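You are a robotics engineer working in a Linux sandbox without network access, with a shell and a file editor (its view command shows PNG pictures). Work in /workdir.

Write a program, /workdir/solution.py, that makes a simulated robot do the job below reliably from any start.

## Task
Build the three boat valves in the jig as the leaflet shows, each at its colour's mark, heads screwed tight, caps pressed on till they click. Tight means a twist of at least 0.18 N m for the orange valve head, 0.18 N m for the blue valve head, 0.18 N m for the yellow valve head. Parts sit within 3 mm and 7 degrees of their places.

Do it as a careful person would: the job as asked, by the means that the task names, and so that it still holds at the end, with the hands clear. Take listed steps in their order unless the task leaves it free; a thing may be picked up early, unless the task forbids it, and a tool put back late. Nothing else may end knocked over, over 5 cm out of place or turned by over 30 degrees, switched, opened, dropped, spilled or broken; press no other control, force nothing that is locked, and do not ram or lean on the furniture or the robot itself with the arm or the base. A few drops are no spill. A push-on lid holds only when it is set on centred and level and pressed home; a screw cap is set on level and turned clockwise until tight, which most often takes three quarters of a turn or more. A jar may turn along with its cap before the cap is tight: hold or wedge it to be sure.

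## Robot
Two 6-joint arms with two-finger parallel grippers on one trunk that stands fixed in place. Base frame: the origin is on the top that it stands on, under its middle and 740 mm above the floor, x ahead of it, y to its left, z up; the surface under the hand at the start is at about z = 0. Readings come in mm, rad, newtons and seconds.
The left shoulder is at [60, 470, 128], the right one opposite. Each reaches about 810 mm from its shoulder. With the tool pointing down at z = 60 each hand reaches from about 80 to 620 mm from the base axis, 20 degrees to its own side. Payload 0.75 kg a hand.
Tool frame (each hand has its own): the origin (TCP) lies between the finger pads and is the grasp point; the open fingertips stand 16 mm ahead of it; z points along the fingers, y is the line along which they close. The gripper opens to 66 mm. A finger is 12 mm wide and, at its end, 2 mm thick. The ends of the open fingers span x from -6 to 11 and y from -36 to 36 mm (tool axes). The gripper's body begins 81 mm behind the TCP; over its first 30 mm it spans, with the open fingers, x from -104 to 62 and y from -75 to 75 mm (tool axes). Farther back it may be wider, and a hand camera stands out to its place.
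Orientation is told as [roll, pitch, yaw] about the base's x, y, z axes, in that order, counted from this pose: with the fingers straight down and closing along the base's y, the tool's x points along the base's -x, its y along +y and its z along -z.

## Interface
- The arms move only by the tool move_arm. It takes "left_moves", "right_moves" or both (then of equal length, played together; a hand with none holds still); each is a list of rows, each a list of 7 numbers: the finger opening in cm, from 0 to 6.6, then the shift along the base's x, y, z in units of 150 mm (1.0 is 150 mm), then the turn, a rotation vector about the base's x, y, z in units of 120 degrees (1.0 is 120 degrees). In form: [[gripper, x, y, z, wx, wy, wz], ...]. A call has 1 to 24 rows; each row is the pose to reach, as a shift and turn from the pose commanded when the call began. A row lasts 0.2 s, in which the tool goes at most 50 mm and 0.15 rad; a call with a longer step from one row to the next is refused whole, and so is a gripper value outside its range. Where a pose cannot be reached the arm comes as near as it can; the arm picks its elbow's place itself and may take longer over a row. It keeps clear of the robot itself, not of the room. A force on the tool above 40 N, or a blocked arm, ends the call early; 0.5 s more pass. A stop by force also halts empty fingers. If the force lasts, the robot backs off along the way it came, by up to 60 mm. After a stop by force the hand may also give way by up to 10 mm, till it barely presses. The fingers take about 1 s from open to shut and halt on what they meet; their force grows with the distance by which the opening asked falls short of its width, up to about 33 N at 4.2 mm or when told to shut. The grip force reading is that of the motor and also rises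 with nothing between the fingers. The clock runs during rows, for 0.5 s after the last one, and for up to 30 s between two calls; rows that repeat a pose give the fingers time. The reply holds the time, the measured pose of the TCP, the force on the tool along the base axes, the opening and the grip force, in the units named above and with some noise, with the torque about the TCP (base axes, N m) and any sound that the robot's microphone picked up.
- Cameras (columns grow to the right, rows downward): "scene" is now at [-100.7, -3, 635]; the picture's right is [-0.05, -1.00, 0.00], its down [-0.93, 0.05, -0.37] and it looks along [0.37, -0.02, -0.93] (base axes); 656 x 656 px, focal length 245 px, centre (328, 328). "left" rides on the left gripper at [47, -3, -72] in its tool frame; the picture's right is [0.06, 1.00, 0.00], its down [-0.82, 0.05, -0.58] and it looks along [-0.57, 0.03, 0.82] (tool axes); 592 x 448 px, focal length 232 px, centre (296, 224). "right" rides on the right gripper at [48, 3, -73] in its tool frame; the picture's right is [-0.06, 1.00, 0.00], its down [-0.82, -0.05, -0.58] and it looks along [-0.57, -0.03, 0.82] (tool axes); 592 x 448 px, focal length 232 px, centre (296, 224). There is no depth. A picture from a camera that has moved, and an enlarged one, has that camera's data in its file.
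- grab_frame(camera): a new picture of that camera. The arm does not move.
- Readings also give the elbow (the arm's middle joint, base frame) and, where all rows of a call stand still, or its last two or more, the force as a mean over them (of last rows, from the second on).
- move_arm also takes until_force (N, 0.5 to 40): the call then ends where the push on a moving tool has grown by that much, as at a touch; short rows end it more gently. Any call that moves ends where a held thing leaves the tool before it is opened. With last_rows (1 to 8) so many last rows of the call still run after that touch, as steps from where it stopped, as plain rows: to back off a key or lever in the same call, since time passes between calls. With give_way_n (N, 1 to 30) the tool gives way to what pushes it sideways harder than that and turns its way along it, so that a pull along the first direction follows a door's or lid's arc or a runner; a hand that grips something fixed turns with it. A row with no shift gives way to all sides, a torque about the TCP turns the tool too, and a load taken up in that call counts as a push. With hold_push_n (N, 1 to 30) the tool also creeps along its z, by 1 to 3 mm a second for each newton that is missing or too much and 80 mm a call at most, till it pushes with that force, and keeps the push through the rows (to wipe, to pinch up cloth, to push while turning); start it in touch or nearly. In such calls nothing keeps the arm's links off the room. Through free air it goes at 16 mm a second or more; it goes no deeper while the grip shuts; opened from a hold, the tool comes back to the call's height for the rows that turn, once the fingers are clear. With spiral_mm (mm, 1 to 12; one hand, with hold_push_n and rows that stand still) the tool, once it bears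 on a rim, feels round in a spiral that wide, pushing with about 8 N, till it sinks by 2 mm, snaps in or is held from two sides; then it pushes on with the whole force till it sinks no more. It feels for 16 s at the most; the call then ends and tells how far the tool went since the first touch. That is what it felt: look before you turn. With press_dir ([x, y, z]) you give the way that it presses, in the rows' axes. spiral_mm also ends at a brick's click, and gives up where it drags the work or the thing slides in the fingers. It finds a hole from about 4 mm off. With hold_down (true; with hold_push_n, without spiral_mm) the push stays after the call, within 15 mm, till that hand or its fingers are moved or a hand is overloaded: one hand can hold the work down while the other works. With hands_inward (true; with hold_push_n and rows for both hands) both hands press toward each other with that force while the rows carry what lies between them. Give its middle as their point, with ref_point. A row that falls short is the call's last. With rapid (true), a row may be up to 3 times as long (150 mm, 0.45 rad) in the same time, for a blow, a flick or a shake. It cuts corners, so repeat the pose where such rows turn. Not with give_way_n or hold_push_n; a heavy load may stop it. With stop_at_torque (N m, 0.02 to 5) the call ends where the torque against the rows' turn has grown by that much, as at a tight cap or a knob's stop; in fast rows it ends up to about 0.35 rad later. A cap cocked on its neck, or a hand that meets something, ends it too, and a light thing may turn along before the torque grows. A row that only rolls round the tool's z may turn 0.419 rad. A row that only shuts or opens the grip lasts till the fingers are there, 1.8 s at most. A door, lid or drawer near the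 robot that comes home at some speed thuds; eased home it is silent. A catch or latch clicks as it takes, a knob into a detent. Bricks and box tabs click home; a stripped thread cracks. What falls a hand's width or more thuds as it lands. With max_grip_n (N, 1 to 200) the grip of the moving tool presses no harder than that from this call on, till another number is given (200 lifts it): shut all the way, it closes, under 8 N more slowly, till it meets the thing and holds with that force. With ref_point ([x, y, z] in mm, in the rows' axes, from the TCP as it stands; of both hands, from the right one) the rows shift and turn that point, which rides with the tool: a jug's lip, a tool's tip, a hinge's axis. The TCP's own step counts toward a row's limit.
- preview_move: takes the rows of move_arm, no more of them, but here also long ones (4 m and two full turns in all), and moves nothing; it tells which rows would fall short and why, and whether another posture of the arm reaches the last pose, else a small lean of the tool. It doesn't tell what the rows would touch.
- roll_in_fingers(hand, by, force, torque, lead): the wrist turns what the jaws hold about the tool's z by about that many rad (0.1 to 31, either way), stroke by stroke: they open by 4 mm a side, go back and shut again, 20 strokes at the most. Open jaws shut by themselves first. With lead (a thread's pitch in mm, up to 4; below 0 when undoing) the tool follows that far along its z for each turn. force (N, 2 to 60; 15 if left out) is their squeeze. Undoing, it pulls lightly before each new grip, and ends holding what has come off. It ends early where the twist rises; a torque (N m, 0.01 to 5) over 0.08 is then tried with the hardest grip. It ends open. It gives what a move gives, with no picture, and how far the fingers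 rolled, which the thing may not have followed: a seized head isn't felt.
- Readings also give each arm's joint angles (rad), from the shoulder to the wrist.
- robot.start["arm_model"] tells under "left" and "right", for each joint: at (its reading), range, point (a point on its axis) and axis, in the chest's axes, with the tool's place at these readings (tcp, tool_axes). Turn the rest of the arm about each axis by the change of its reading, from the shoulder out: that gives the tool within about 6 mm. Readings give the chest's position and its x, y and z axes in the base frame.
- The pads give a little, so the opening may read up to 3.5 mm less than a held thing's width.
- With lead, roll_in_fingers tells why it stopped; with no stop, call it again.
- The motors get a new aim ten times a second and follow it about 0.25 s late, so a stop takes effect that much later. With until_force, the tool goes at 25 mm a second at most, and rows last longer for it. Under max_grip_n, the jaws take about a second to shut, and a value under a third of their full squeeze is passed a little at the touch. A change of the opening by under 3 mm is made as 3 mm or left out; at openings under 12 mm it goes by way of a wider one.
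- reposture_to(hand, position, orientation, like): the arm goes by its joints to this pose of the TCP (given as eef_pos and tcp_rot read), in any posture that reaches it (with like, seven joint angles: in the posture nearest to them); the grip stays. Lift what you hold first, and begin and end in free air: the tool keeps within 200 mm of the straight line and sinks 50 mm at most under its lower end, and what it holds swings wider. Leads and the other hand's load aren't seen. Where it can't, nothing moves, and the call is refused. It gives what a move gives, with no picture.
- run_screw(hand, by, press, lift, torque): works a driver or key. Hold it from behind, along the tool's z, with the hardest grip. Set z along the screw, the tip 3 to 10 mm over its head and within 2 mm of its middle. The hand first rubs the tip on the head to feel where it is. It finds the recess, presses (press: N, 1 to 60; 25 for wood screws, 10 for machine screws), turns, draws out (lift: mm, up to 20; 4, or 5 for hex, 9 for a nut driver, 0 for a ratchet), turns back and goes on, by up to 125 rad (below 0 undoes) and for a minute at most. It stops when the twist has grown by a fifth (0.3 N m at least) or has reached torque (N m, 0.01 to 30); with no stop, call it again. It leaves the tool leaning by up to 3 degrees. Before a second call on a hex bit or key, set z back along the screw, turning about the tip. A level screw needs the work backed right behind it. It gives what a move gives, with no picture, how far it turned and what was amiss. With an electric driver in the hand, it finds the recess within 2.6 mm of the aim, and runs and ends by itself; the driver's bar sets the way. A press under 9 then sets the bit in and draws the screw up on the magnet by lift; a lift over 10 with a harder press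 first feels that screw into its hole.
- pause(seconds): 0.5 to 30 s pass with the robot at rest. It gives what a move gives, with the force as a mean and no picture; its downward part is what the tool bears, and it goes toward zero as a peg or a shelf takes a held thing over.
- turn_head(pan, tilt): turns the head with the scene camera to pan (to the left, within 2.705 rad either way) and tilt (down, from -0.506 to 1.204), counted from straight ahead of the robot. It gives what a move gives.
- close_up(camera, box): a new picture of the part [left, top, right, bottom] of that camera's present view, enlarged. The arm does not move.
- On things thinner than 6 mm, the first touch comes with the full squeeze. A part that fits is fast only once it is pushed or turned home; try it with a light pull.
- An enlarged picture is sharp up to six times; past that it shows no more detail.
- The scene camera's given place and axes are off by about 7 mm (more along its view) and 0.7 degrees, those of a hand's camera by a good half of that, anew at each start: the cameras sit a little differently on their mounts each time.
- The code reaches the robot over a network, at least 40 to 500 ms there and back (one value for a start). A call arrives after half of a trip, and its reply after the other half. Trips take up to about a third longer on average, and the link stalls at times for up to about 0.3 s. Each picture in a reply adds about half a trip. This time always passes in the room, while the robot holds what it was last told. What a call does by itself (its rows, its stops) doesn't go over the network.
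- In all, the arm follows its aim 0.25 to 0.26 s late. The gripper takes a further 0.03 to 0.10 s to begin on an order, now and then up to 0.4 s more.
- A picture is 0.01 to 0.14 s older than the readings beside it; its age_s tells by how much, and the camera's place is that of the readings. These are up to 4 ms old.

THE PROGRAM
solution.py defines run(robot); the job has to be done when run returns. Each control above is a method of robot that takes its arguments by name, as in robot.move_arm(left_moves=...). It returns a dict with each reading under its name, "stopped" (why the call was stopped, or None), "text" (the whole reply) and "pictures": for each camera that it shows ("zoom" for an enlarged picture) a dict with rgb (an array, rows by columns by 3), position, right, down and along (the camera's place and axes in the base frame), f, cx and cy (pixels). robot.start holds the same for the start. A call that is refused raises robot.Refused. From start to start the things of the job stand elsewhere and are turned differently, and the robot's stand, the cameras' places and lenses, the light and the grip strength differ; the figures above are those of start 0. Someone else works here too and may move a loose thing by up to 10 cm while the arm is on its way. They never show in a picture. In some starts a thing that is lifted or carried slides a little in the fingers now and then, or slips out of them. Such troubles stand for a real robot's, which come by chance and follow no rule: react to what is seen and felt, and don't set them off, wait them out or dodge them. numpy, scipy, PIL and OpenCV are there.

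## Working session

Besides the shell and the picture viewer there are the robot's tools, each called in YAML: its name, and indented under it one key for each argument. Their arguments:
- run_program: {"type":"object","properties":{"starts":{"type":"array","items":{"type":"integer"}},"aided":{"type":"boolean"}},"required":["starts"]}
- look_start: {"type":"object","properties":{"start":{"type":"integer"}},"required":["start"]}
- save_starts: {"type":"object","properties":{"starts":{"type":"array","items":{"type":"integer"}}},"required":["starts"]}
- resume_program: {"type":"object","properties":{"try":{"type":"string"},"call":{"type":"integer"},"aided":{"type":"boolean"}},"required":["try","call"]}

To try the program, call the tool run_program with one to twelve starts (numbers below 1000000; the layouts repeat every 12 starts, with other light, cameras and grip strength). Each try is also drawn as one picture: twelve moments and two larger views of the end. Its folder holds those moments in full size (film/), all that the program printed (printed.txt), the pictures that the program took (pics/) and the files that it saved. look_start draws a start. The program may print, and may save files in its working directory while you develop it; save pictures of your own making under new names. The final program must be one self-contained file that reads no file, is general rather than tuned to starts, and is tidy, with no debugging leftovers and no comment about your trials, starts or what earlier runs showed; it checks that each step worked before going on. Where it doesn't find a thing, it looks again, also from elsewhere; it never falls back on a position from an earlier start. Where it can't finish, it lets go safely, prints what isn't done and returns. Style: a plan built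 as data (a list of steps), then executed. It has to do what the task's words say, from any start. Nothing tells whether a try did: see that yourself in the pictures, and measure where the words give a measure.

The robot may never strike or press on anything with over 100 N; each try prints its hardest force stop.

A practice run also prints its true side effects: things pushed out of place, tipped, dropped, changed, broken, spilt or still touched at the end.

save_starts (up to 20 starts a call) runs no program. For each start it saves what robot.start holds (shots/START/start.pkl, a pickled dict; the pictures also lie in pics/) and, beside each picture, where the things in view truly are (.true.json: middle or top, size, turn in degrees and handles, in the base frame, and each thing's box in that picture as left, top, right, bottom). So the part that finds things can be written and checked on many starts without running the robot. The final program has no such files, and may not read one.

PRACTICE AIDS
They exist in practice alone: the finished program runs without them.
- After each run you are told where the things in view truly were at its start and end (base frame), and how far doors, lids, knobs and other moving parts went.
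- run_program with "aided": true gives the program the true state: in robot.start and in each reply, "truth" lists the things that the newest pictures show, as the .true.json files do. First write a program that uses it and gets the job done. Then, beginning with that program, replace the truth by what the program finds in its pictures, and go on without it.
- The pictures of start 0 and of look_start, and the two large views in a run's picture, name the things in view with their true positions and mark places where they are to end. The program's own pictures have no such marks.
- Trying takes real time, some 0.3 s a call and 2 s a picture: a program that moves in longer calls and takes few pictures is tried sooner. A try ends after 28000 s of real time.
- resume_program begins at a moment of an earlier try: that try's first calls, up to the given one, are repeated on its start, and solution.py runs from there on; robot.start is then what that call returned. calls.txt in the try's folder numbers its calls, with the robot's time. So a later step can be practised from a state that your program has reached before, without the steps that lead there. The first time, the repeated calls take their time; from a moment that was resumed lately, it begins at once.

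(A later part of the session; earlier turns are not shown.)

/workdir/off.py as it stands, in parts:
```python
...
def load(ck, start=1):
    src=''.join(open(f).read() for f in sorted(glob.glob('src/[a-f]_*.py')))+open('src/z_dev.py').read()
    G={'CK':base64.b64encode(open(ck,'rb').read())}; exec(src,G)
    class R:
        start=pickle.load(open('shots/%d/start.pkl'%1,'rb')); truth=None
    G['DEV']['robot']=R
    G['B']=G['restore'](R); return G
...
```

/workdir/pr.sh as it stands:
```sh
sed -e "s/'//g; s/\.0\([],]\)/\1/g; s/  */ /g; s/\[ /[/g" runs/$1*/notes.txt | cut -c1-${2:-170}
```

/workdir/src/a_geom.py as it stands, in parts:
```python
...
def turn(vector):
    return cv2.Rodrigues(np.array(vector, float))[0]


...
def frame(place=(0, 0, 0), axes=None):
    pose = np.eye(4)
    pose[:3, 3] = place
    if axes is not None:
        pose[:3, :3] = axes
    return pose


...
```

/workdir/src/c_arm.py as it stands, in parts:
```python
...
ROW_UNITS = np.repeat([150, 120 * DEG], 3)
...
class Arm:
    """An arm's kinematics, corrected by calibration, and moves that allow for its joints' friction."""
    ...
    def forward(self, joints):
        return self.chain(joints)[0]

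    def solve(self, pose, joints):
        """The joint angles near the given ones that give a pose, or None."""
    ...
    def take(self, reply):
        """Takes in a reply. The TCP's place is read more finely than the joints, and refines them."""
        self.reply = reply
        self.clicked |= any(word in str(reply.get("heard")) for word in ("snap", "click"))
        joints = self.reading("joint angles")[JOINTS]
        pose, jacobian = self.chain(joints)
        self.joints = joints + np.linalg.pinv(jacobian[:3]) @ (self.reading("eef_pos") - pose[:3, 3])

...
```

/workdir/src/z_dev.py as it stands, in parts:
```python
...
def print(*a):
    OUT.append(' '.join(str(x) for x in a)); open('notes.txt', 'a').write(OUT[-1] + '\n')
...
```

```bash
cd /workdir && sh pr.sh 024_start3 200 | sed -n '380,550p' | grep "stroke\|tighten\|top \[\|set \|press" | cut -c1-190
```

```text
[690] press 4.4/0/0.9 2.0/0/0.6 -0.1/0/1.1 [-0.4 -0.2 1.1]
[704] press 10.4/0/0.7 7.9/0/0.4 6.4/1/0.5 5.1/1/0.2 5.0/4/0.3 4.9/6/0.3 [0.1 -3.4 9.9]
[719] press 5.3/0/0.6 3.7/0/0.4 1.0/0/0.8 -2.6/0/0.3 [0. 2.2 0.6]
[726] press 4.5/0/0.7 2.8/0/1.0 1.9/1/1.6 1.6/2/1.2 0.1/2/0.6 [-0.5 -4.1 0.2]
[739] press 4.6/0/0.5 2.3/0/0.3 1.5/1/0.7 0.9/2/1.5 -2.4/0/0.7 [0.3 1.1 0.2]
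[749] press 4.5/0/0.5 3.4/0/0.2 3.0/2/0.4 1.4/2/0.4 1.3/3/0.2 0.5/4/0.6 0.5/6/0.7 0.3/7/0.3 [1.1 -2. 0.9]
[759] press 5.0/1/0.2 3.9/1/0.7 3.1/2/0.7 1.3/1/1.0 1.5/3/0.5 1.5/5/0.4 0.1/5/1.1 [0.2 1.3 -0.5]
[768] press 5.5/1/1.2 4.4/1/1.6 4.5/2/0.6 3.5/2/1.1 3.6/3/1.1 3.4/4/0.7 3.3/5/0.8 3.3/7/0.7 [0.2 0.5 -1.1]
[769] set orange head 3.3232477975676886
[775] top [-0.48 0.12 32.01] [(base, [270, 45, 30], -89, 0), (seal, [270, 45, 35], -43, 0), (poppet, [269, 46, 46], -6, 0), (head, [270, 45, 59], 104, 0)]
[779] press 3.5/0/1.6 1.3/0/0.9 -2.0/0/0.8 [-0.4 1.9 0.3]
[787] press 4.9/0/0.0 2.9/0/1.2 1.5/0/1.2 0.9/1/0.2 0.7/2/0.2 -1.2/1/0.5 [-0.1 1.6 1. ]
[789] stroke 4.798000086660454 [-0.62 0.94 50.01] [-0.19 0.01 0.07] [-0.1 0.3 -0.6]
[793] top [-0.51 0.11 30.22] [(base, [270, 45, 30], -90, 0), (seal, [270, 45, 35], -44, 0), (poppet, [270, 45, 46], -6, 0), (head, [270, 45, 56], -171, 0)]
[796] press 0.5/0/0.5 0.3/0/0.4 [1.3 -2.6 -0.2]
[798] stroke 4.794000024545358 [-0.22 -0.44 47.87] [-0.02 -0.02 -0.03] [-1.8 2.6 0.9]
[802] top [-0.47 0.09 27.68] [(base, [270, 45, 30], -92, 0), (seal, [270, 45, 35], -45, 0), (poppet, [270, 45, 46], -7, 0), (head, [270, 45, 54], -86, 0)]
[806] press 2.1/0/0.9 0.5/0/0.6 -0.8/0/0.4 [-0.2 -1.2 2.4]
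[810] tighten -0.011 0.00 0.02 48.1
[811] tighten -0.019 0.03 0.02 48.1
[812] tighten -0.020 0.04 0.02 48.1
[813] tighten -0.024 0.05 0.02 48.1
[814] tighten -0.025 0.07 0.02 48.1
[815] tighten -0.029 0.11 0.02 48.1
[816] tighten -0.033 0.15 0.02 48.1
[817] tighten -0.038 0.19 0.02 48.1
[818] tighten -0.045 0.25 0.02 48.1
[819] tighten -0.053 0.32 0.02 48.1
[820] tighten -0.061 0.39 0.02 48.1
[821] stroke 3.31799992913026 [1.12 -1.21 48.49] [0.14 0.07 0.01] [0.1 -0.4 -1.6]
[824] top [0.61 0.16 27.05] [(base, [270, 45, 30], -90, 0), (seal, [270, 45, 35], -44, 0), (poppet, [270, 45, 46], -6, 0), (head, [270, 45, 53], 98, 0)]
[835] press 5.5/0/0.3 4.2/1/0.5 2.4/0/0.9 1.0/0/0.1 -0.3/0/0.4 [0.4 0.9 2.1]
[845] press 3.0/0/0.4 2.3/1/0.6 -0.4/0/1.0 [-1.4 -2.7 1. ]
[854] press 4.5/0/0.5 4.7/2/0.5 4.7/4/0.7 4.6/5/0.8 3.8/6/0.9 3.6/8/0.9 -1.1/4/1.4 [-3.3 -5.2 -0.9]
[862] press 2.7/0/0.9 2.1/0/0.6 2.0/2/0.5 2.2/3/0.5 2.4/4/0.9 2.6/6/0.9 2.7/7/1.1 [1.3 4.6 0.2]
[863] set blue head 2.7080012273627787
[869] top [-0.13 -0.57 31.75] [(seal, [270, -51, 35], -1, 0), (base, [270, -50, 30], 89, 0), (poppet, [271, -50, 46], 82, 0), (head, [270, -50, 59], -161, 0)]
[875] press 6.7/0/0.8 5.5/0/0.1 5.0/2/0.2 1.9/0/1.3 0.1/0/0.9 [-0.5 -0.9 1.6]
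[877] stroke 4.793999702498115 [-0.28 0.4 49.72] [-0.1 0.04 0.06] [-0.1 1.1 -0.5]
[881] top [-0.36 -0.44 29.06] [(seal, [270, -51, 35], -2, 0), (base, [270, -50, 30], 88, 0), (poppet, [271, -50, 46], 81, 0), (head, [270, -50, 57], -74, 0)]
[882] press [0.9 1.1 1.8]
[890] press 7.2/2/1.1 5.7/2/1.5 5.9/4/1.5 6.0/6/1.3 6.1/8/1.9 6.2/10/1.8 [-0.3 -1. -0.2]
[897] press 5.7/0/0.3 4.8/1/0.5 3.0/0/0.7 0.0/0/1.3 [-0.3 1.2 1.3]
[899] stroke 4.796000181588884 [-0.55 -1.38 46.88] [0.08 0.04 0.01] [-0.9 -3.1 0.6]
[903] top [-0.1 -0.38 27.33] [(seal, [270, -51, 35], -2, 0), (base, [270, -50, 30], 88, 0), (poppet, [271, -50, 46], 81, 0), (head, [270, -50, 54], 13, 0)]
[905] press -2.5/0/1.9 [-3.4 -4.4 -0.8]
[917] press 6.7/0/1.6 6.4/1/1.4 6.2/3/1.3 6.1/5/1.1 5.1/5/1.3 4.3/6/1.1 3.3/7/0.6 2.1/7/0.5 0.5/7/0.2 -0.7/7/1.1 [0.4 1.7 1.6]
[926] press 7.6/1/0.6 5.0/0/0.5 3.5/0/1.5 2.3/0/0.5 1.0/1/0.5 0.3/1/0.4 [0.2 0.9 1.8]
[930] tighten 0.010 -0.02 0.03 47.4
[931] tighten 0.014 0.04 0.03 47.4
[932] tighten 0.017 0.04 0.03 47.4
[933] tighten 0.019 0.08 0.03 47.4
[934] tighten 0.020 0.04 0.03 47.4
[935] tighten 0.017 0.04 0.03 47.4
[936] tighten 0.020 0.06 0.03 47.4
[937] tighten 0.015 0.04 0.03 47.4
[938] tighten 0.018 0.09 0.03 47.4
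[939] tighten 0.021 0.08 0.03 47.4
[940] tighten 0.014 0.03 0.03 47.4
[941] tighten 0.017 0.05 0.03 47.4
[942] tighten 0.018 0.08 0.03 47.4
[943] tighten 0.020 0.11 0.03 47.4
[944] tighten 0.019 0.10 0.03 47.4
[945] tighten 0.022 0.12 0.03 47.4
[946] tighten 0.024 0.12 0.03 47.4
[947] tighten 0.030 0.18 0.03 47.4
[948] stroke 3.7140001117358663 [1.5 0.38 48.05] [-0.07 -0.01 0.04] [-1.1 -5.4 -0.8]
[952] top [-0.56 -0.25 24.99] [(seal, [269, -51, 35], 1, 0), (base, [270, -50, 30], 90, 0), (poppet, [270, -49, 46], 62, 0), (head, [270, -50, 53], -163, 0)]
[953] press [0.1 0. 1.8]
[962] press 7.2/2/1.3 6.6/3/0.8 6.7/5/0.7 4.8/4/0.9 4.9/6/0.9 4.8/8/0.8 4.8/10/0.9 [0.4 1.1 0. ]
[970] press 6.2/0/0.5 4.3/0/0.8 2.7/0/0.8 1.4/0/0.8 -0.6/0/0.8 [0. 1. 2.2]
[974] tighten 0.018 -0.01 0.03 47.7
[975] tighten 0.026 0.01 0.03 47.7
[976] tighten 0.018 0.01 0.03 47.7
[977] tighten 0.033 0.05 0.03 47.7
[978] tighten 0.032 0.13 0.03 47.7
[979] tighten 0.050 0.25 0.03 47.7
[980] tighten 0.066 0.43 0.03 47.7
[981] stroke 0.27599979930292085 [-0.24 0.68 47.32] [-0.01 0.01 -0.02] [-1.8 -0.4 -2.1]
[984] top [-0.33 -0.07 24.93] [(seal, [269, -51, 35], -1, 0), (base, [270, -50, 30], 89, 0), (poppet, [269, -50, 46], 61, 0), (head, [270, -50, 53], -168, 0)]
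```

```bash
cd /workdir && cat > lagz.py <<'EOF'
import pickle, sys, numpy as np
run, a, b, side = sys.argv[1], int(sys.argv[2]), int(sys.argv[3]), sys.argv[4]
L = pickle.load(open('runs/%s/log.pkl' % run, 'rb')); cmd = None
for e in L:
    r = e['reply']; rows = e['args'].get(side + '_moves')
    if not rows: continue
    p = np.array(r[side + '_eef_pos'])
    if cmd is not None: cmd = cmd + np.array(rows[-1][1:4]) * 150
    if r['stopped']: cmd = p.copy()
    if a <= e['n'] <= b and cmd is not None:
        print(e['n'], len(rows), 'z %.1f' % p[2], 'cmd-meas', np.round(cmd - p, 1), 'F', r[side + '_contact_force'], 'w', r[side + '_grip_width'], 'j6 %.2f' % r[side + '_joint angles'][6], 'STOP' if r['stopped'] else '')
EOF
python3 lagz.py 024_start3 1040 1112 right
```

```text
1040 17 z 109.6 cmd-meas [-0.1 -1.4  2.4] F [2.8, 4.6, 0.2] w 65.9 j6 1.59 
1041 3 z 94.1 cmd-meas [-1.8 -1.1 -8.2] F [0.6, -0.5, 2.8] w 65.9 j6 1.62 
1042 12 z 83.9 cmd-meas [ 0.  -0.6  2. ] F [2.2, 3.2, -0.8] w 65.9 j6 -2.57 
1044 5 z 80.2 cmd-meas [-0.3 -1.6 -6.4] F [0.0, 0.2, 1.7] w 65.9 j6 -2.60 
1045 3 z 77.1 cmd-meas [ 1.9  0.8 -3.5] F [-2.3, -2.1, -0.7] w 65.9 j6 -2.59 
1046 3 z 74.0 cmd-meas [ 0.2  1.  -3.7] F [-1.8, -2.4, 0.0] w 65.9 j6 -2.59 
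1047 3 z 72.4 cmd-meas [-1.9 -1.8 -6.4] F [-0.8, 0.4, 1.1] w 65.9 j6 -2.59 
1048 3 z 70.2 cmd-meas [-1.2 -0.7 -5.8] F [-0.3, 0.3, 2.0] w 65.9 j6 -2.59 
1049 3 z 68.4 cmd-meas [-1.7 -1.2 -6.2] F [0.7, 0.0, 1.1] w 65.9 j6 -2.59 
1050 3 z 66.8 cmd-meas [-1.  -1.5 -6.4] F [0.3, 0.9, 1.3] w 65.9 j6 -2.59 
1051 3 z 65.9 cmd-meas [-0.2 -2.  -6.7] F [0.6, 0.6, 1.6] w 65.9 j6 -2.59 
1052 3 z 65.8 cmd-meas [ 0.4 -0.5 -0.6] F [0.7, 1.8, -0.6] w 48.5 j6 -2.59 
1053 18 z 63.8 cmd-meas [ 0.4 -1.9 -2.6] F [-0.5, -0.5, 0.9] w 48.5 j6 2.19 
1054 3 z 63.7 cmd-meas [ 0.1 -1.6 -2.5] F [0.6, 2.3, 0.7] w 65.9 j6 2.19 
1055 4 z 86.3 cmd-meas [1.7 0.4 5.8] F [0.2, 0.2, -3.6] w 65.9 j6 2.20 
1056 13 z 90.3 cmd-meas [-0.1 -1.6  1.8] F [2.0, 3.5, -0.1] w 65.9 j6 -2.58 
1058 7 z 66.8 cmd-meas [-0.7 -1.8 -7.6] F [0.5, -0.4, 1.6] w 65.9 j6 -2.59 
1059 3 z 62.4 cmd-meas [ 0.8  2.3 -4.1] F [-2.0, -2.3, 0.8] w 65.9 j6 -2.58 
1060 3 z 73.4 cmd-meas [0.  1.7 5.4] F [-0.3, 0.6, -2.0] w 65.9 j6 -2.58 
1061 3 z 68.1 cmd-meas [-1.1  0.9 -5.3] F [-1.3, -1.1, 1.1] w 65.9 j6 -2.58 
1062 3 z 67.2 cmd-meas [-1.1 -1.  -6. ] F [0.1, 1.2, 1.8] w 65.9 j6 -2.58 
1063 3 z 66.2 cmd-meas [-1.  -1.2 -0.5] F [2.2, 2.1, 0.0] w 65.9 j6 -2.58 
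1064 3 z 66.2 cmd-meas [-1.3 -1.8 -2. ] F [1.0, 1.5, 0.5] w 65.9 j6 -2.58 
1065 3 z 63.6 cmd-meas [-0.7 -1.  -0.9] F [1.4, 2.8, -0.7] w 65.9 j6 -2.58 
1066 3 z 63.6 cmd-meas [ 0.4  0.4 -2.4] F [-0.4, -0.1, 0.0] w 65.9 j6 -2.58 
1067 3 z 63.3 cmd-meas [-0.9 -1.6 -3.6] F [0.8, 1.7, 1.6] w 65.9 j6 -2.58 
1068 2 z 63.2 cmd-meas [-0.1 -0.1  0.8] F [1.7, 2.6, -0.6] w 65.9 j6 -2.58 
1069 3 z 63.2 cmd-meas [-0.3 -0.5 -3.5] F [-1.3, -1.2, 1.6] w 48.1 j6 -2.58 
1070 18 z 60.4 cmd-meas [-0.1 -1.3 -4.7] F [0.6, 0.5, 8.6] w 47.7 j6 2.18 
1071 3 z 60.0 cmd-meas [-0.1 -1.3 -4.3] F [-0.6, -0.4, 1.3] w 65.9 j6 2.19 
1072 4 z 79.4 cmd-meas [1.6 1.6 6.8] F [0.0, 0.0, -3.2] w 65.9 j6 2.20 
1073 13 z 84.3 cmd-meas [-0.4 -1.8  1.9] F [2.2, 4.2, -0.9] w 65.9 j6 -2.58 
1075 6 z 64.6 cmd-meas [-0.3 -2.9 -7. ] F [-0.3, 0.7, 1.6] w 65.9 j6 -2.58 
1076 3 z 60.9 cmd-meas [ 1.7  0.1 -4.2] F [-2.1, -1.7, 1.7] w 65.9 j6 -2.59 
1077 3 z 70.5 cmd-meas [1.9 1.2 6.3] F [1.1, 0.9, -2.4] w 65.9 j6 -2.59 
1078 3 z 66.3 cmd-meas [ 0.5  2.6 -2.9] F [-1.8, -4.0, 0.4] w 65.9 j6 -2.59 
1079 3 z 65.9 cmd-meas [-1.8 -0.3  0.7] F [2.5, 3.3, 0.8] w 65.9 j6 -2.58 
1080 3 z 64.0 cmd-meas [-1.9 -0.4  1.1] F [2.4, 3.6, -1.3] w 65.9 j6 -2.59 
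1081 3 z 62.8 cmd-meas [-0.8 -0.5 -4.6] F [-0.2, -1.0, 0.3] w 65.9 j6 -2.59 
1082 3 z 62.7 cmd-meas [-0.8 -0.8 -6. ] F [-0.5, -0.3, 1.6] w 65.9 j6 -2.59 
1083 3 z 60.4 cmd-meas [-0.9 -1.2 -5.2] F [-1.3, -1.3, 1.0] w 65.9 j6 -2.59 
1084 2 z 59.9 cmd-meas [-0.3 -0.2 -3. ] F [1.4, 1.8, 0.6] w 65.9 j6 -2.59 
1085 3 z 59.8 cmd-meas [1.8 0.5 2.2] F [1.2, 3.3, -0.4] w 47.7 j6 -2.58 
1086 18 z 64.9 cmd-meas [0. 0. 0.] F [-0.4, 0.6, -1.2] w 47.7 j6 0.95 STOP
1087 3 z 65.2 cmd-meas [1.6 2.3 6.6] F [1.9, 1.3, -2.1] w 47.4 j6 0.95 
1088 2 z 65.4 cmd-meas [1.4 2.2 6.4] F [-0.3, -1.4, -2.9] w 47.4 j6 0.97 
1089 2 z 65.5 cmd-meas [1.4 2.1 6.3] F [-0.2, -1.0, -3.8] w 47.4 j6 0.98 
1090 2 z 65.7 cmd-meas [1.3 2.  6.1] F [1.5, -0.1, -2.6] w 47.4 j6 1.01 
1091 2 z 65.9 cmd-meas [1.2 1.9 5.9] F [0.3, 0.0, -3.1] w 47.4 j6 1.02 
1092 2 z 66.2 cmd-meas [1.2 1.7 5.6] F [-0.8, 0.0, -2.1] w 47.4 j6 1.05 
1093 2 z 66.4 cmd-meas [1.2 1.5 5.4] F [0.8, 0.2, -3.6] w 47.4 j6 1.07 
1094 2 z 66.6 cmd-meas [1.1 1.5 5.2] F [1.4, 2.2, -2.0] w 47.4 j6 1.09 
1095 2 z 66.7 cmd-meas [1.1 1.4 5.1] F [0.1, 0.3, -2.1] w 47.4 j6 1.10 
1096 2 z 67.0 cmd-meas [0.9 1.5 4.8] F [1.5, 0.9, -1.3] w 47.4 j6 1.13 
1097 2 z 67.1 cmd-meas [0.9 1.4 4.7] F [0.4, 1.0, -0.9] w 47.4 j6 1.14 
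1098 2 z 67.2 cmd-meas [0.8 1.4 4.6] F [0.9, 1.8, -1.6] w 47.4 j6 1.16 
1099 2 z 67.3 cmd-meas [0.8 1.3 4.5] F [1.0, 1.6, -1.7] w 47.4 j6 1.19 
1100 2 z 67.4 cmd-meas [0.8 1.2 4.4] F [1.0, 2.3, -1.4] w 47.4 j6 1.20 
1101 2 z 67.6 cmd-meas [0.9 1.7 4.2] F [-0.2, -0.2, -2.9] w 47.4 j6 1.23 
1102 2 z 67.7 cmd-meas [0.9 1.6 4.1] F [0.8, 1.6, -1.0] w 47.4 j6 1.25 
1103 2 z 67.8 cmd-meas [1.  1.8 4. ] F [0.9, 0.0, -1.1] w 47.4 j6 1.27 
1104 2 z 67.9 cmd-meas [0.9 1.8 3.9] F [-0.2, 1.3, -2.1] w 47.4 j6 1.28 
1105 2 z 68.6 cmd-meas [0.7 1.3 3.2] F [-1.7, -2.0, -2.1] w 47.4 j6 1.31 
1106 2 z 68.8 cmd-meas [0.7 1.4 3. ] F [-0.8, -1.0, -1.8] w 47.4 j6 1.31 
1107 3 z 68.9 cmd-meas [0.4 0.9 2.9] F [2.1, 1.9, 0.3] w 65.9 j6 1.31 
1108 4 z 94.0 cmd-meas [1.1 1.5 8. ] F [-0.1, 0.1, -2.9] w 65.9 j6 1.31 
1109 11 z 102.3 cmd-meas [-0.1  0.3 -0.3] F [-2.1, -3.2, -1.3] w 65.9 j6 -2.59 
1111 20 z 103.8 cmd-meas [-0.4 -1.2  4.5] F [3.2, 4.5, -0.7] w 50.0 j6 -0.65 
1112 20 z 110.7 cmd-meas [-1.5 -1.4  5.1] F [2.6, 4.7, -1.1] w 50.0 j6 1.34 
```

```bash
cd /workdir && for r in 020_start0 020_start2 024_start3; do echo $r; sh pr.sh $r 400 | grep "press\|settle" | python3 -c "
import sys,re
out=[]
for l in sys.stdin:
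    m=re.findall(r'(-?[\d.]+)/(\d+)/[\d.]+',l); f=re.findall(r'\[([^\[]*)\]\s*$',l)
    if m and f:
        out.append((int(m[-1][1]), float(f[0].split()[2])))
import collections
d=collections.defaultdict(list)
for p,f in out: d[min(p//3*3,15)].append(f)
for k in sorted(d): print(k, sorted(d[k]))
"; done; ls runs
```

```text
020_start0
0 [-0.2, 0.2, 0.6, 0.8, 0.8, 0.9, 1.0, 1.4, 5.2, 5.8]
3 [0.1, 0.9]
6 [8.8, 9.0, 11.0, 11.3, 11.9, 13.2]
9 [11.8]
020_start2
0 [-1.0, 0.2, 0.4, 0.5, 0.7, 1.0, 1.0, 1.1, 1.2, 1.4, 1.6, 1.8, 1.8, 2.3, 2.7, 3.5, 4.5]
3 [-1.4, -0.1, 0.4, 3.0, 3.0, 3.5, 4.6, 4.8, 8.5, 8.6, 9.3, 12.8]
6 [0.8, 2.3, 3.4, 4.1, 4.9, 6.3, 7.8, 7.8, 7.9, 8.0, 9.0, 9.4, 10.1, 11.2, 12.2, 13.0, 14.0, 14.9]
9 [1.6, 3.3, 5.7]
15 [21.2, 26.2]
024_start3
0 [-2.2, -0.8, -0.5, -0.4, -0.4, -0.4, -0.3, -0.2, 0.0, 0.1, 0.1, 0.2, 0.2, 0.2, 0.3, 0.3, 0.3, 0.4, 0.4, 0.5, 0.6, 0.6, 0.7, 0.7, 0.7, 0.8, 0.8, 0.8, 1.0, 1.0, 1.0, 1.1, 1.1, 1.1, 1.2, 1.3, 1.4, 1.5, 1.6, 1.6, 1.6, 1.6, 1.7, 1.8, 1.8, 1.8, 1.8, 1.8, 1.9, 2.0, 2.0, 2.0, 2.1, 2.1, 2.2, 2.3, 2.3, 2.4, 2.4, 2.5, 2.5, 8.1]
3 [-0.9, -0.5, 0.0, 0.9, 0.9, 1.0, 1.4, 7.7, 8.5, 11.8]
6 [-1.1, 0.2, 0.7, 0.9, 1.2, 1.6, 1.6, 2.5, 4.9, 5.2, 6.0, 7.5, 8.5, 9.1, 9.9, 10.0, 10.8, 10.9, 10.9, 11.6]
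9 [-0.7, -0.2, 0.0, 0.4, 0.8, 4.8, 16.0]
15 [15.6, 19.1, 20.9, 24.3, 26.1]
002_start1
003_start1
004_start1
005_start1
006_start1
007_start1
008_start1
009_start1
010_start1
011_start1
012_start1
013_start1
014_start1
015_start1
016_start1
017_start1
018_start1
019_start1
020_start0
020_start2
021_start2
022_start2
023_start2
024_start3
```

```bash
cd /workdir && sh pr.sh 024_start3 260 | sed -n '142,379p' | grep -v "travel\|#.* jig\|jig off\|base off\|#.*base sup\|gripped" | cut -c1-210
```

```text
[255] ===== poppet orange
[258] #47 0.96 white poppet sup 0.81 n 42 [453.8 340.74 -0.22] yaw 0.0 tilt 1.0 TRUE [452, 341, 13] yaw 42.0 tilt 0 err [1.59 -0.32 -0.22]
[260] #48 0.95 white poppet sup 0.86 n 56 [453.71 340.71 -0.08] yaw 0.0 tilt 1.3 TRUE [452, 341, 13] yaw 42.0 tilt 0 err [1.42 -0.28 -0.09]
[263] press 2.3/0/1.4 0.3/0/0.8 [1.2 0.6 2.4]
[265] #49 held white poppet sup 0.76 n 42 [454.36 340.6 -0.26] yaw -0.1 tilt 0.2 TRUE [452, 341, 13] yaw 42.0 tilt 0 err [2.31 -0.41 -0.26]
[265] held change [-0.39 0.14 0.01 -0.03 -0.09 0. ] 11.1
[265] tips [0.75 -0.38 18.25]
[269] #50 held white poppet sup 0.79 n 43 [272.91 43.81 64.47] yaw -44.4 tilt 0.2 TRUE [271, 45, 78] yaw -2.0 tilt 0 err [1.93 -1.23 -0.53]
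[269] held change [0.44 -0.07 -0.36 -0.03 0.05 0. ] 10.7
[275] press 5.1/0/1.0 5.0/1/1.3 2.2/0/1.1 0.5/0/1.1 -0.5/0/0.6 [0.6 -0.4 1.8]
[281] press 14.3/0/0.9 9.9/0/1.5 6.8/0/1.1 3.8/0/0.9 2.2/1/0.6 0.3/1/1.1 [-1.7 5.1 2.5]
[281] set white poppet 0.34901243924419134
[284] #55 top white poppet sup 0.96 n 24 [271.31 44.05 31.76] yaw 90.6 tilt 0.4 TRUE [269, 46, 46] yaw -2.0 tilt 0 err [2.23 -1.98 -1.25]
[284] top [0.15 0.46 18.33] [(base, [270, 45, 30], -90, 0), (poppet, [269, 46, 46], -2, 0)]
[284] ===== poppet blue
[286] #56 0.90 white poppet sup 0.93 n 42 [334.38 107.37 -0.04] yaw -0.0 tilt 0.4 TRUE [333, 109, 13] yaw 58.0 tilt 0 err [1.35 -1.56 -0.04]
[288] #57 0.89 white poppet sup 0.91 n 54 [334.12 106.74 -0.32] yaw 0.0 tilt 1.1 TRUE [333, 109, 13] yaw 58.0 tilt 0 err [1.21 -2.03 -0.32]
[292] press 3.3/0/0.0 1.3/0/0.7 -0.5/0/0.7 [0.4 -1.6 1.1]
[294] #58 held white poppet sup 0.71 n 41 [333.66 107.35 -0.41] yaw 0.1 tilt 0.2 TRUE [333, 109, 13] yaw 59.0 tilt 0 err [0.65 -1.61 -0.41]
[294] held change [0.53 0.24 0.06 -0.03 -0.11 -0. ] 10.7
[294] tips [-0.84 -0.7 17.48]
[306] press 11.8/0/0.6 8.5/0/0.1 6.2/0/0.4 3.7/0/0.4 3.5/2/0.8 3.1/4/0.9 2.8/6/0.9 [1.1 -4.2 10.8]
[314] #59 0.95 white poppet sup 0.97 n 38 [104.86 5.87 -0.58] yaw 44.5 tilt 0.9 TRUE [103, 7, 13] yaw 104.0 tilt 0 err [1.77 -1.31 -0.58]
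[316] #60 0.95 white poppet sup 0.88 n 50 [104.61 5.91 -0.25] yaw 44.5 tilt 1.0 TRUE [103, 7, 13] yaw 104.0 tilt 0 err [1.55 -1.31 -0.25]
[321] press 5.9/0/0.5 4.4/0/0.5 0.6/0/0.3 -1.0/0/0.4 [-0.8 -3.3 0.3]
[323] #61 held white poppet sup 0.62 n 29 [106.29 6.1 0.08] yaw 44.5 tilt 0.1 TRUE [104, 7, 13] yaw 104.0 tilt 0 err [2.31 -0.89 0.08]
[323] held change [-1.75 -0.3 -0.19 0. 0.02 -0. ] 10.7
[323] tips [-2.06 -1.33 15.74]
[327] #62 held white poppet sup 0.88 n 32 [270.32 -57.46 63.33] yaw 30.4 tilt 0.4 TRUE [268, -57, 77] yaw 90.0 tilt 0 err [2.37 -0.38 -0.67]
[327] held change [1.05 0.06 -0.08 0.01 -0. -0. ] 10.7
[331] press 3.3/0/2.5 0.7/0/0.7 0.3/0/0.8 [2.9 3.8 0.5]
[340] press 14.0/0/0.0 13.3/2/0.5 10.4/2/1.1 7.3/1/0.2 4.3/0/0.5 3.1/2/0.6 0.7/2/0.5 0.6/5/0.4 0.6/8/0.4 [0.2 0.4 10.9]
[341] set white poppet 0.6402627469362727
[344] #67 top white poppet sup 0.91 n 22 [271.74 -51.32 31.31] yaw 89.4 tilt 0.5 TRUE [269, -52, 46] yaw 89.0 tilt 0 err [2.81 0.59 -1.69]
[344] top [-0.28 -0.08 18.35] [(base, [269, -51, 30], 90, 0), (poppet, [269, -52, 46], 89, 0)]
[344] ===== poppet yellow
[347] #68 0.96 white poppet sup 0.87 n 45 [422.1 126.53 0.68] yaw -0.0 tilt 0.5 TRUE [420, 127, 13] yaw 115.0 tilt 0 err [2.01 -0.39 0.68]
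[349] #69 0.96 white poppet sup 0.87 n 55 [422.46 126.24 -0.07] yaw -0.0 tilt 1.0 TRUE [420, 127, 13] yaw 115.0 tilt 0 err [2.38 -0.56 -0.07]
[354] press 3.2/0/0.4 2.0/0/0.3 1.4/1/0.8 -1.9/0/1.4 [-3. 2. 1.1]
[365] press 8.0/2/1.4 7.9/3/1.0 8.0/5/1.5 7.8/6/1.2 6.3/6/1.3 5.4/7/1.6 3.4/7/0.6 3.2/8/0.6 2.2/9/0.6 [-1.1 1.2 0.4]
[368] #70 held white poppet sup 0.91 n 44 [421.96 126.02 -0.17] yaw 0.1 tilt 0.1 TRUE [420, 127, 13] yaw 115.0 tilt 0 err [1.94 -0.96 -0.17]
[368] held change [0.37 0.19 -0.08 -0.01 -0.08 0. ] 10.7
[368] tips [0.65 -1.43 20.35]
[378] press 8.6/0/1.0 3.8/0/1.6 3.7/2/1.6 3.7/5/1.3 4.0/7/0.7 [0.3 -1.6 5.2]
[386] #71 0.96 white poppet sup 0.90 n 39 [103.79 7.39 -0.56] yaw -29.8 tilt 0.8 TRUE [102, 8, 13] yaw 85.0 tilt 0 err [1.71 -0.77 -0.56]
[388] #72 0.96 white poppet sup 0.90 n 50 [103.83 7.48 -0.11] yaw -29.8 tilt 0.9 TRUE [102, 8, 13] yaw 85.0 tilt 0 err [1.79 -0.71 -0.11]
[393] press 3.8/0/1.0 2.5/0/0.2 1.2/0/0.4 -0.2/0/0.3 [-0.4 -0.8 0. ]
[395] #73 held white poppet sup 0.76 n 33 [105.35 7.19 0.07] yaw -29.9 tilt 0.1 TRUE [103, 8, 13] yaw 85.0 tilt 0 err [2.36 -0.8 0.07]
[395] held change [-1.23 -0.33 -0.03 0. -0.04 0. ] 10.7
[395] tips [0.25 -1.33 17.35]
[399] #74 held white poppet sup 0.88 n 33 [272.03 -147.9 62.56] yaw -59.6 tilt 0.4 TRUE [269, -148, 76] yaw 55.0 tilt 0 err [3.09 0.16 -0.44]
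[399] held change [0.63 0.18 -0.15 -0.02 0.02 -0. ] 10.7
[404] press 3.5/0/0.6 1.7/0/0.8 0.7/1/0.9 -1.2/0/0.5 [0.7 0.3 1.8]
[411] press 14.2/1/0.6 12.3/2/0.9 8.7/1/0.7 6.5/1/0.2 3.2/0/0.4 1.4/1/0.9 0.2/1/0.2 [-0.2 0. 8.1]
[411] set white poppet 0.16108383502839274
[414] #79 top white poppet sup 1.00 n 22 [272.77 -146.09 32.14] yaw 91.0 tilt 0.8 TRUE [269, -146, 46] yaw 55.0 tilt 0 err [3.86 -0.25 -0.86]
[414] top [-0.31 -0.18 18.82] [(poppet, [269, -146, 46], 55, 0), (base, [269, -146, 30], -90, 0)]
[414] ===== seal orange
[417] #80 0.70 black seal sup 0.95 n 95 [238.11 207.65 -1.38] yaw -0.0 tilt 2.0 TRUE [236, 209, 4] yaw -28.0 tilt 0 err [2.23 -1.42 -1.38]
[419] #81 0.72 black seal sup 0.88 n 110 [237.99 207.15 -0.26] yaw -0.0 tilt 1.8 TRUE [236, 209, 4] yaw -28.0 tilt 0 err [2.08 -1.94 -0.26]
[424] press 4.8/0/1.4 2.9/0/1.0 0.9/0/1.4 -0.3/0/0.2 [-1.5 1.6 0.7]
[426] #82 held black seal sup 0.80 n 96 [237.25 206.4 -0.44] yaw -0.0 tilt 0.3 TRUE [235, 209, 4] yaw -28.0 tilt 0 err [2.26 -2.61 -0.44]
[426] held change [0.08 -0.43 0.01 0.15 0.32 -0. ] 5.5
[426] tips [-17.13 -11.4 3.63]
[430] #83 held black seal sup 0.88 n 96 [271.82 42.27 64.95] yaw -14.7 tilt 0.4 TRUE [270, 44, 69] yaw -43.0 tilt 0 err [1.83 -1.74 -0.05]
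[430] held change [-0.08 0.04 0.12 0.14 0.18 -0. ] 5.5
[433] press 2.0/0/0.5 0.1/0/0.5 [-1.1 0.6 1.9]
[439] press 3.9/0/0.9 1.8/0/0.4 0.5/0/0.3 0.5/1/0.3 0.4/1/0.4 0.4/2/0.4 [-1.2 2.9 1.8]
[439] set black seal 0.43907846805964823
[444] #88 top black seal sup 0.94 n 102 [272.24 44.3 44.39] yaw 90.8 tilt 1.6 TRUE [269, 45, 49] yaw -43.0 tilt 0 err [3.13 -0.74 -0.62]
[444] top [0.26 0.34 30.89] [(base, [270, 45, 30], -90, 0), (seal, [269, 45, 49], -43, 0), (poppet, [269, 46, 46], -2, 0)]
[444] seal [-0.57 0.21] 38.885994817928164 43.13246543620589
[449] press 3.2/0/0.6 1.2/0/0.5 0.5/1/0.8 -0.9/0/0.4 [-0.9 2.7 -0.3]
[471] press 15.4/1/0.7 15.1/3/0.4 14.7/4/0.5 13.4/4/0.7 13.0/6/0.9 13.0/7/0.8 13.0/9/0.7 12.0/9/0.9 11.7/11/0.8 10.2/11/0.4 9.5/12/0.3 9.1/13/0.1 7.6/13/0.3 6.2/13/0.8 5.5/14/1.2 3.5/13/0.8 2.8/14/0.9 1.8/15/0.
[472] pushed black seal 0.8560570000914254 False
[476] #91 top black seal sup 0.78 n 91 [272.88 44.63 31.52] yaw 91.2 tilt 5.2 TRUE [270, 45, 35] yaw -43.0 tilt 0 err [2.55 -0.52 0.5 ]
[476] top [0.23 -0.01 18.13] [(base, [270, 46, 30], -90, 0), (seal, [270, 45, 35], -43, 0), (poppet, [269, 46, 46], -2, 0)]
[476] ===== seal blue
[478] #92 0.65 black seal sup 0.98 n 94 [406.62 199.61 -0.2 ] yaw -0.0 tilt 2.1 TRUE [405, 200, 4] yaw 0.0 tilt 0 err [1.76 -0.44 -0.2 ]
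[480] #93 0.64 black seal sup 0.80 n 111 [406.52 199.62 -0.04] yaw -0.0 tilt 1.0 TRUE [405, 200, 4] yaw 0.0 tilt 0 err [1.59 -0.37 -0.04]
[484] press 4.1/0/0.8 1.0/0/1.5 -1.0/0/1.7 [-2.8 1.9 0.7]
[486] #94 held black seal sup 0.67 n 96 [405.97 198.48 -0.16] yaw 0.1 tilt 0.2 TRUE [404, 199, 4] yaw 0.0 tilt 0 err [1.98 -0.51 -0.16]
[486] held change [-0.28 -0.5 -0.05 0.22 0.11 0. ] 5.2
[486] tips [-12.9 -15.95 2.65]
[498] press 9.5/0/0.8 8.9/2/0.7 6.2/1/0.7 4.0/1/0.4 4.0/3/0.5 4.0/5/0.5 [0.5 -1.3 11.8]
[506] #95 0.81 black seal sup 1.00 n 85 [118.76 5.37 0.3 ] yaw 14.9 tilt 1.5 TRUE [117, 7, 4] yaw 15.0 tilt 0 err [1.74 -1.53 0.3 ]
[508] #96 0.79 black seal sup 0.93 n 103 [118.57 5.08 0.5 ] yaw 14.9 tilt 1.5 TRUE [117, 7, 4] yaw 15.0 tilt 0 err [1.54 -1.82 0.49]
[512] press 4.8/0/0.6 2.8/0/1.0 -0.1/0/1.0 [-0.2 -2.2 1.4]
[514] #97 held black seal sup 0.85 n 87 [119.45 5.62 0.45] yaw 15.0 tilt 0.3 TRUE [118, 7, 4] yaw 14.0 tilt 0 err [1.45 -1.36 0.45]
[514] held change [-1.2 -0.62 -0.78 0.07 0.25 0. ] 5.2
[514] tips [18.62 -8.31 2.82]
[518] #98 held black seal sup 0.84 n 86 [273.21 -51.24 62.52] yaw 0.4 tilt 0.3 TRUE [271, -51, 67] yaw 0.0 tilt 0 err [2.22 -0.22 -0.48]
[518] held change [0.02 -0.07 -0.06 -0.02 0.14 0. ] 5.5
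[523] press 3.7/0/1.4 2.2/0/1.3 0.5/0/1.4 -0.6/0/1.3 [-1.4 -2.8 1.5]
[531] press 5.8/0/0.8 5.6/2/1.1 5.2/3/0.7 4.9/4/0.5 1.9/3/0.8 0.3/3/0.4 [0.6 0.9 0.9]
[540] press 5.1/1/0.5 4.1/1/0.6 3.4/2/0.2 3.2/3/0.5 2.4/4/0.6 1.5/4/0.5 0.9/5/0.4 0.8/6/0.3 [-1.6 -4.3 6. ]
[541] set black seal 0.8192072978723246
[546] #103 top black seal sup 0.84 n 100 [272.66 -52.05 45.95] yaw 89.8 tilt 2.6 TRUE [270, -52, 49] yaw 0.0 tilt 1 err [2.8 -0.17 0.94]
[546] top [-1.13 -0.11 32.15] [(seal, [270, -52, 49], 0, 1), (base, [270, -51, 30], 90, 0), (poppet, [269, -52, 46], 89, 0)]
[546] seal [0.36 -1.34] 40.14799759438193 42.114185006816626
[551] press 4.2/0/0.6 2.9/0/0.7 1.1/0/0.8 0.2/0/0.5 [0.2 0.3 2.3]
[576] press 17.2/0/0.6 15.7/0/0.3 14.6/1/0.5 14.7/3/0.5 13.3/3/0.5 13.3/5/0.5 13.3/7/0.5 13.2/8/0.4 13.2/10/0.3 12.0/10/0.4 11.6/12/0.4 10.2/12/0.3 9.7/13/0.4 9.1/14/0.4 7.3/14/0.5 7.1/15/0.5 6.7/17/0.3 6.5/18/
[577] pushed black seal 0.7755623706631098 False
[581] #106 top black seal sup 0.75 n 77 [272.3 -51.46 32.22] yaw 90.7 tilt 6.6 TRUE [269, -51, 35] yaw -1.0 tilt 0 err [2.9 -0.7 1.2]
[581] top [-0.67 0.18 18.52] [(seal, [269, -51, 35], -1, 0), (base, [270, -51, 30], 90, 0), (poppet, [269, -50, 46], 92, 0)]
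[581] ===== seal yellow
[584] #107 0.62 black seal sup 0.99 n 92 [387.89 312.73 -0.45] yaw 0.0 tilt 2.2 TRUE [386, 313, 4] yaw -152.0 tilt 0 err [2.04 -0.27 -0.45]
[586] #108 0.60 black seal sup 0.90 n 113 [387.92 312.58 -0.05] yaw 0.0 tilt 2.1 TRUE [386, 313, 4] yaw -152.0 tilt 0 err [2.06 -0.39 -0.05]
[590] press 5.0/1/0.1 2.9/0/0.6 0.3/0/1.7 [-1.4 1.1 1.2]
[592] #109 held black seal sup 0.73 n 98 [387.61 311.73 -0.17] yaw 0.1 tilt 0.3 TRUE [385, 312, 4] yaw -151.0 tilt 0 err [2.63 -0.27 -0.17]
[592] held change [0.21 -0.55 0.01 0.19 0.22 0. ] 5.2
[592] tips [-9. -18.38 4.18]
[604] press 10.3/0/0.7 6.1/0/1.4 4.4/0/1.4 4.2/2/1.4 4.0/4/0.3 4.0/7/0.3 [0.1 -0.3 7.5]
[612] #110 0.79 black seal sup 1.00 n 86 [118.73 5.87 0.07] yaw 0.2 tilt 1.5 TRUE [117, 7, 4] yaw -151.0 tilt 0 err [1.73 -1.02 0.06]
[614] #111 0.78 black seal sup 0.97 n 98 [118.8 5.91 0.48] yaw 0.2 tilt 1.2 TRUE [117, 7, 4] yaw -151.0 tilt 0 err [1.78 -1.01 0.48]
[618] press 2.7/1/0.7 0.7/1/0.4 -1.2/0/0.6 [-0.6 0. 0.4]
[620] #112 held black seal sup 0.86 n 85 [118.89 4.68 0.46] yaw 0.2 tilt 0.3 TRUE [117, 6, 4] yaw -148.0 tilt 0 err [1.89 -1.3 0.46]
[620] held change [0.21 -0.74 -0.7 0.05 0.23 0. ] 5.5
[620] tips [20.03 -3.12 2.22]
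[624] #113 held black seal sup 0.88 n 86 [271.7 -146.57 61.65] yaw -29.8 tilt 0.0 TRUE [268, -147, 66] yaw -178.0 tilt 1 err [3.7 0.42 -0.35]
[624] held change [0.1 -0.01 -0. 0.07 0.21 -0. ] 5.5
[629] press 4.8/1/0.7 2.8/0/0.8 1.1/0/0.1 -0.7/0/0.3 [-0.7 -0.2 1.8]
[635] press 3.1/0/1.4 1.9/0/0.9 1.2/1/1.2 0.6/2/1.0 0.5/3/1.0 0.4/5/0.9 [3.6 2.8 7.7]
[636] set black seal 0.40777538279922965
[641] #118 top black seal sup 0.87 n 111 [273.74 -146.78 46.03] yaw 91.1 tilt 4.9 TRUE [270, -147, 49] yaw -178.0 tilt 1 err [3.92 -0.07 1.02]
[641] top [-1.23 -0.65 32.92] [(poppet, [269, -145, 46], 54, 0), (base, [269, -146, 30], -90, 0), (seal, [270, -147, 49], -178, 1)]
[641] seal [1.02 -1.84] 40.89094431971238 62.461006830960635
[644] #121 top black seal sup 0.93 n 101 [274.18 -146.89 44.97] yaw 90.7 tilt 3.4 TRUE [270, -147, 49] yaw -178.0 tilt 1 err [4.32 -0.09 -0.03]
[644] top [-1.16 -0.66 31.36] [(poppet, [269, -145, 46], 54, 0), (base, [269, -146, 30], -90, 0), (seal, [270, -147, 49], -178, 1)]
[644] seal [0.92 -1.56] 39.34565989262191 1.3448948481011966
[648] press 4.0/0/0.9 1.0/0/0.4 -0.8/0/1.2 [1.1 0.6 2.5]
[654] press 4.0/0/1.6 2.6/0/0.7 1.4/1/0.3 0.1/1/0.4 [0.3 0.5 2. ]
[677] press 16.7/1/0.7 15.4/1/0.8 15.2/3/0.9 14.9/5/1.0 14.7/7/1.1 14.5/9/1.1 14.4/12/1.2 12.9/12/1.1 11.9/12/1.4 11.2/14/1.2 9.9/14/1.0 8.6/14/1.2 7.8/15/1.3 6.3/16/1.0 5.6/17/1.0 4.5/17/1.0 4.0/19/0.9 3.1/20/
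[678] pushed black seal 0.6418483884561397 False
[682] #124 top black seal sup 0.82 n 77 [274.02 -146.18 32.17] yaw 90.1 tilt 7.3 TRUE [270, -146, 35] yaw -178.0 tilt 0 err [3.78 -0.62 1.14]
[682] top [-0.26 -0.11 18.63] [(poppet, [270, -145, 46], 54, 0), (base, [270, -145, 30], -90, 0), (seal, [270, -146, 35], -178, 0)]
```

```bash
cd /workdir && ls runs/024_start3/pics | wc -l; ls -l --time-style=full-iso runs/024_start3/ck_*.pkl | awk '{print $7, $9}' | sort | head -30; nproc; uptime; python3 - <<'EOF'
import pickle, collections
L = pickle.load(open('runs/024_start3/log.pkl','rb'))
print(collections.Counter(e['call'] for e in L))
print(L[100]['reply']['text'])
print([k for k in L[100]['reply']])
EOF
head -5 runs/024_start3/calls.txt
```

```text
742
18:38:12.329186210 runs/024_start3/ck_43.pkl
18:38:53.494179573 runs/024_start3/ck_88.pkl
18:39:29.250448208 runs/024_start3/ck_120.pkl
18:40:08.910202085 runs/024_start3/ck_157.pkl
18:41:04.812879580 runs/024_start3/ck_220.pkl
18:41:45.367285966 runs/024_start3/ck_255.pkl
18:42:12.316584332 runs/024_start3/ck_284.pkl
18:43:18.961975911 runs/024_start3/ck_344.pkl
18:44:31.316449102 runs/024_start3/ck_414.pkl
18:45:56.816080277 runs/024_start3/ck_476.pkl
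18:48:13.654039621 runs/024_start3/ck_581.pkl
18:50:33.902474314 runs/024_start3/ck_682.pkl
18:53:50.263744712 runs/024_start3/ck_824.pkl
18:57:07.798556120 runs/024_start3/ck_984.pkl
19:00:56.238116953 runs/024_start3/ck_1140.pkl
19:02:14.875063538 runs/024_start3/ck_1205.pkl
19:03:32.763448588 runs/024_start3/ck_1268.pkl
19:04:42.908372320 runs/024_start3/ck_1331.pkl
19:05:54.146479273 runs/024_start3/ck_1394.pkl
19:07:03.237833921 runs/024_start3/ck_1458.pkl
19:09:04.008519743 runs/024_start3/ck_1564.pkl
2
 20:44:35 up 11:14,  0 users,  load average: 0.00, 0.00, 0.00
Counter({'move_arm': 1260, 'close_up': 186, 'grab_frame': 182, 'turn_head': 1})
1.42 times; it has an f, cx and cy of its own
['stopped', 'text', '1.42 times; it has an f, cx and cy of its own', 'truth']
1 3.2 s move_arm
2 5.9 s move_arm
3 7.0 s turn_head
4 7.2 s grab_frame
5 7.4 s close_up
```

```bash
cd /workdir && cat > sag.py <<'EOF'
import pickle, sys, numpy as np, glob
exec(''.join(open(f).read() for f in sorted(glob.glob('src/[a-c]_*.py'))))
np.set_printoptions(precision=1, suppress=True, linewidth=200)
class R: pass
def series(run, side):
    L = pickle.load(open('runs/%s/log.pkl' % run, 'rb')); r0 = R(); r0.start = pickle.load(open('runs/%s/start.pkl' % run, 'rb'))
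    A = Arm(r0, side); cmd = None; out = []
    for e in L:
        r = e['reply']; rows = e['args'].get(side + '_moves')
        if not rows: continue
        q0 = A.joints; A.take(r)
        if cmd is not None:
            g = np.array(rows[-1][1:]) * ROW_UNITS; P = A.forward(cmd)
            P = frame(P[:3, 3] + g[:3], turn(g[3:]) @ P[:3, :3]); c = A.solve(P, A.joints); dc = c - cmd; cmd = c
            if not r['stopped']: out.append((e['n'], len(rows), dc, A.joints - q0, cmd - A.joints, np.array(r[side + '_contact_force']), A.joints))
        if r['stopped']: cmd = A.joints.copy()
    return out
if __name__ == '__main__':
  for run in sys.argv[1:]:
    for side in ('left', 'right'):
        S = series(run, side)
        if len(S) < 20: continue
        print(run, side, len(S))
        for j in range(6):
            up = [s[4][j] * 1000 for s in S if s[3][j] > 0.002 and abs(s[5][2]) < 4 and abs(s[3][5]) < 1]; dn = [s[4][j] * 1000 for s in S if s[3][j] < -0.002 and abs(s[5][2]) < 4 and abs(s[3][5]) < 1]
            if up and dn: print('  j', j, 'up', np.quantile(up, [.1, .5, .9]), len(up), 'down', np.quantile(dn, [.1, .5, .9]), len(dn))
EOF
python3 sag.py 020_start2 020_start0 024_start3 2>&1 | tail -50
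```

```text
020_start2 right 336
  j 0 up [-7.   3.   9.4] 34 down [-11.1  -0.4   6.4] 31
  j 1 up [-17.   10.2  19.2] 80 down [-44.5 -16.9  -5.5] 48
  j 2 up [ 1.3 18.3 58.1] 96 down [-5.3  1.2 40.1] 49
  j 3 up [-12.8  -5.2  14.9] 41 down [-18.5  -8.1  12. ] 51
  j 4 up [-61.3 -10.   -1.4] 58 down [-67.  -16.9  -7. ] 120
  j 5 up [15.6 38.7 56. ] 91 down [ 6.6 33.7 41.7] 54
024_start3 left 123
  j 0 up [-14.1  -7.    0.6] 26 down [-20.5 -12.4  -5.8] 31
  j 1 up [ 1.1  9.4 21.9] 42 down [-23.3  -6.7  -1.9] 33
  j 2 up [-2.2 14.4 22.2] 40 down [-14.2  -3.5   8.5] 37
  j 3 up [4.7 6.9 9.3] 27 down [4.9 7.1 9.2] 26
  j 4 up [-9.2 -4.1  2.3] 34 down [-15.   -6.3   2.3] 50
  j 5 up [-23.2 -18.1 -10.8] 25 down [-30.6 -13.8  -8.2] 47
024_start3 right 347
  j 0 up [-1.6  7.8 14.5] 46 down [-5.5  0.1  4.7] 48
  j 1 up [-12.2  -0.9  12.1] 108 down [-38.1 -18.2 -11.4] 58
  j 2 up [ 5.5 19.  42.7] 85 down [-7.1  4.4 28.2] 70
  j 3 up [-18.1 -14.6  14.5] 49 down [-20.2 -16.5  14.2] 59
  j 4 up [-48.8 -11.9   0.5] 69 down [-61.2 -18.4  -4.1] 128
  j 5 up [ 3.1 13.  25.8] 113 down [ 2.6  7.8 19. ] 70
```

```bash
cd /workdir && cat > sag2.py <<'EOF'
import pickle, sys, numpy as np
np.set_printoptions(precision=1, suppress=True, linewidth=200)
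for run in sys.argv[1:]:
  try: L = pickle.load(open('runs/%s/log.pkl' % run, 'rb'))
  except Exception: continue
  for side in ('left', 'right'):
    cmd = None; up = []; dn = []; last = None; fu = []; fd = []
    for e in L:
        r = e['reply']; rows = e['args'].get(side + '_moves')
        if not rows: continue
        p = np.array(r[side + '_eef_pos'])
        if cmd is not None: cmd = cmd + np.array(rows[-1][1:4]) * 150
        if r['stopped']: cmd = p.copy()
        elif last is not None and np.hypot(*(p - last)[:2]) < 8:
            if p[2] - last[2] > 8: fu.append(r[side + '_contact_force'][2])
            if p[2] - last[2] < -8: fd.append(r[side + '_contact_force'][2])
            if cmd is not None:
                if p[2] - last[2] > 8: up.append(cmd[2] - p[2])
                if p[2] - last[2] < -8: dn.append(cmd[2] - p[2])
        last = p
    q = lambda v: np.quantile(v, [.05, .5, .95]) if len(v) else None
    if fu: print(run, side, 'lag up', q(up), len(up), 'down', q(dn), len(dn), '| Fz up', q(fu), 'down', q(fd), len(fd))
EOF
python3 sag2.py 018_start1 019_start1 020_start2 020_start0 024_start3 2>&1 | tail -50
```

```text
018_start1 right lag up [-0.7 10.6 11. ] 5 down [-11.4  -9.5  -7.2] 4 | Fz up [-3.9 -2.5 -0.4] down [0.2 1.9 2.6] 13
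019_start1 left lag up None 0 down None 0 | Fz up [-3.3 -2.8 -2.4] down [1.1 2.2 2.8] 16
019_start1 right lag up None 0 down None 0 | Fz up [-3.3 -2.1 -1. ] down [0.1 1.5 2.4] 14
020_start2 left lag up None 0 down None 0 | Fz up [-3.9 -2.8 -2. ] down [1.  1.9 2.7] 39
020_start2 right lag up [-3.2  7.3 14. ] 34 down [-9.5 -8.   1.3] 37 | Fz up [-3.6 -2.6 -0.2] down [0.2 1.5 2.8] 67
020_start0 left lag up None 0 down None 0 | Fz up [-3.7 -2.8 -2.1] down [0.5 1.4 2.5] 16
020_start0 right lag up None 0 down None 0 | Fz up [-4.1 -3.  -1.9] down [0.5 1.5 2.6] 16
024_start3 left lag up [ 8.7 11.4 12.1] 6 down [-6.9 -5.7  3.9] 5 | Fz up [-3.7 -2.9 -2.1] down [-0.1  1.6  2.3] 43
024_start3 right lag up [-0.3  8.1 13.9] 28 down [-8.6 -5.3 -1.6] 18 | Fz up [-3.8 -2.7 -0.9] down [0.8 1.6 2.8] 53
```

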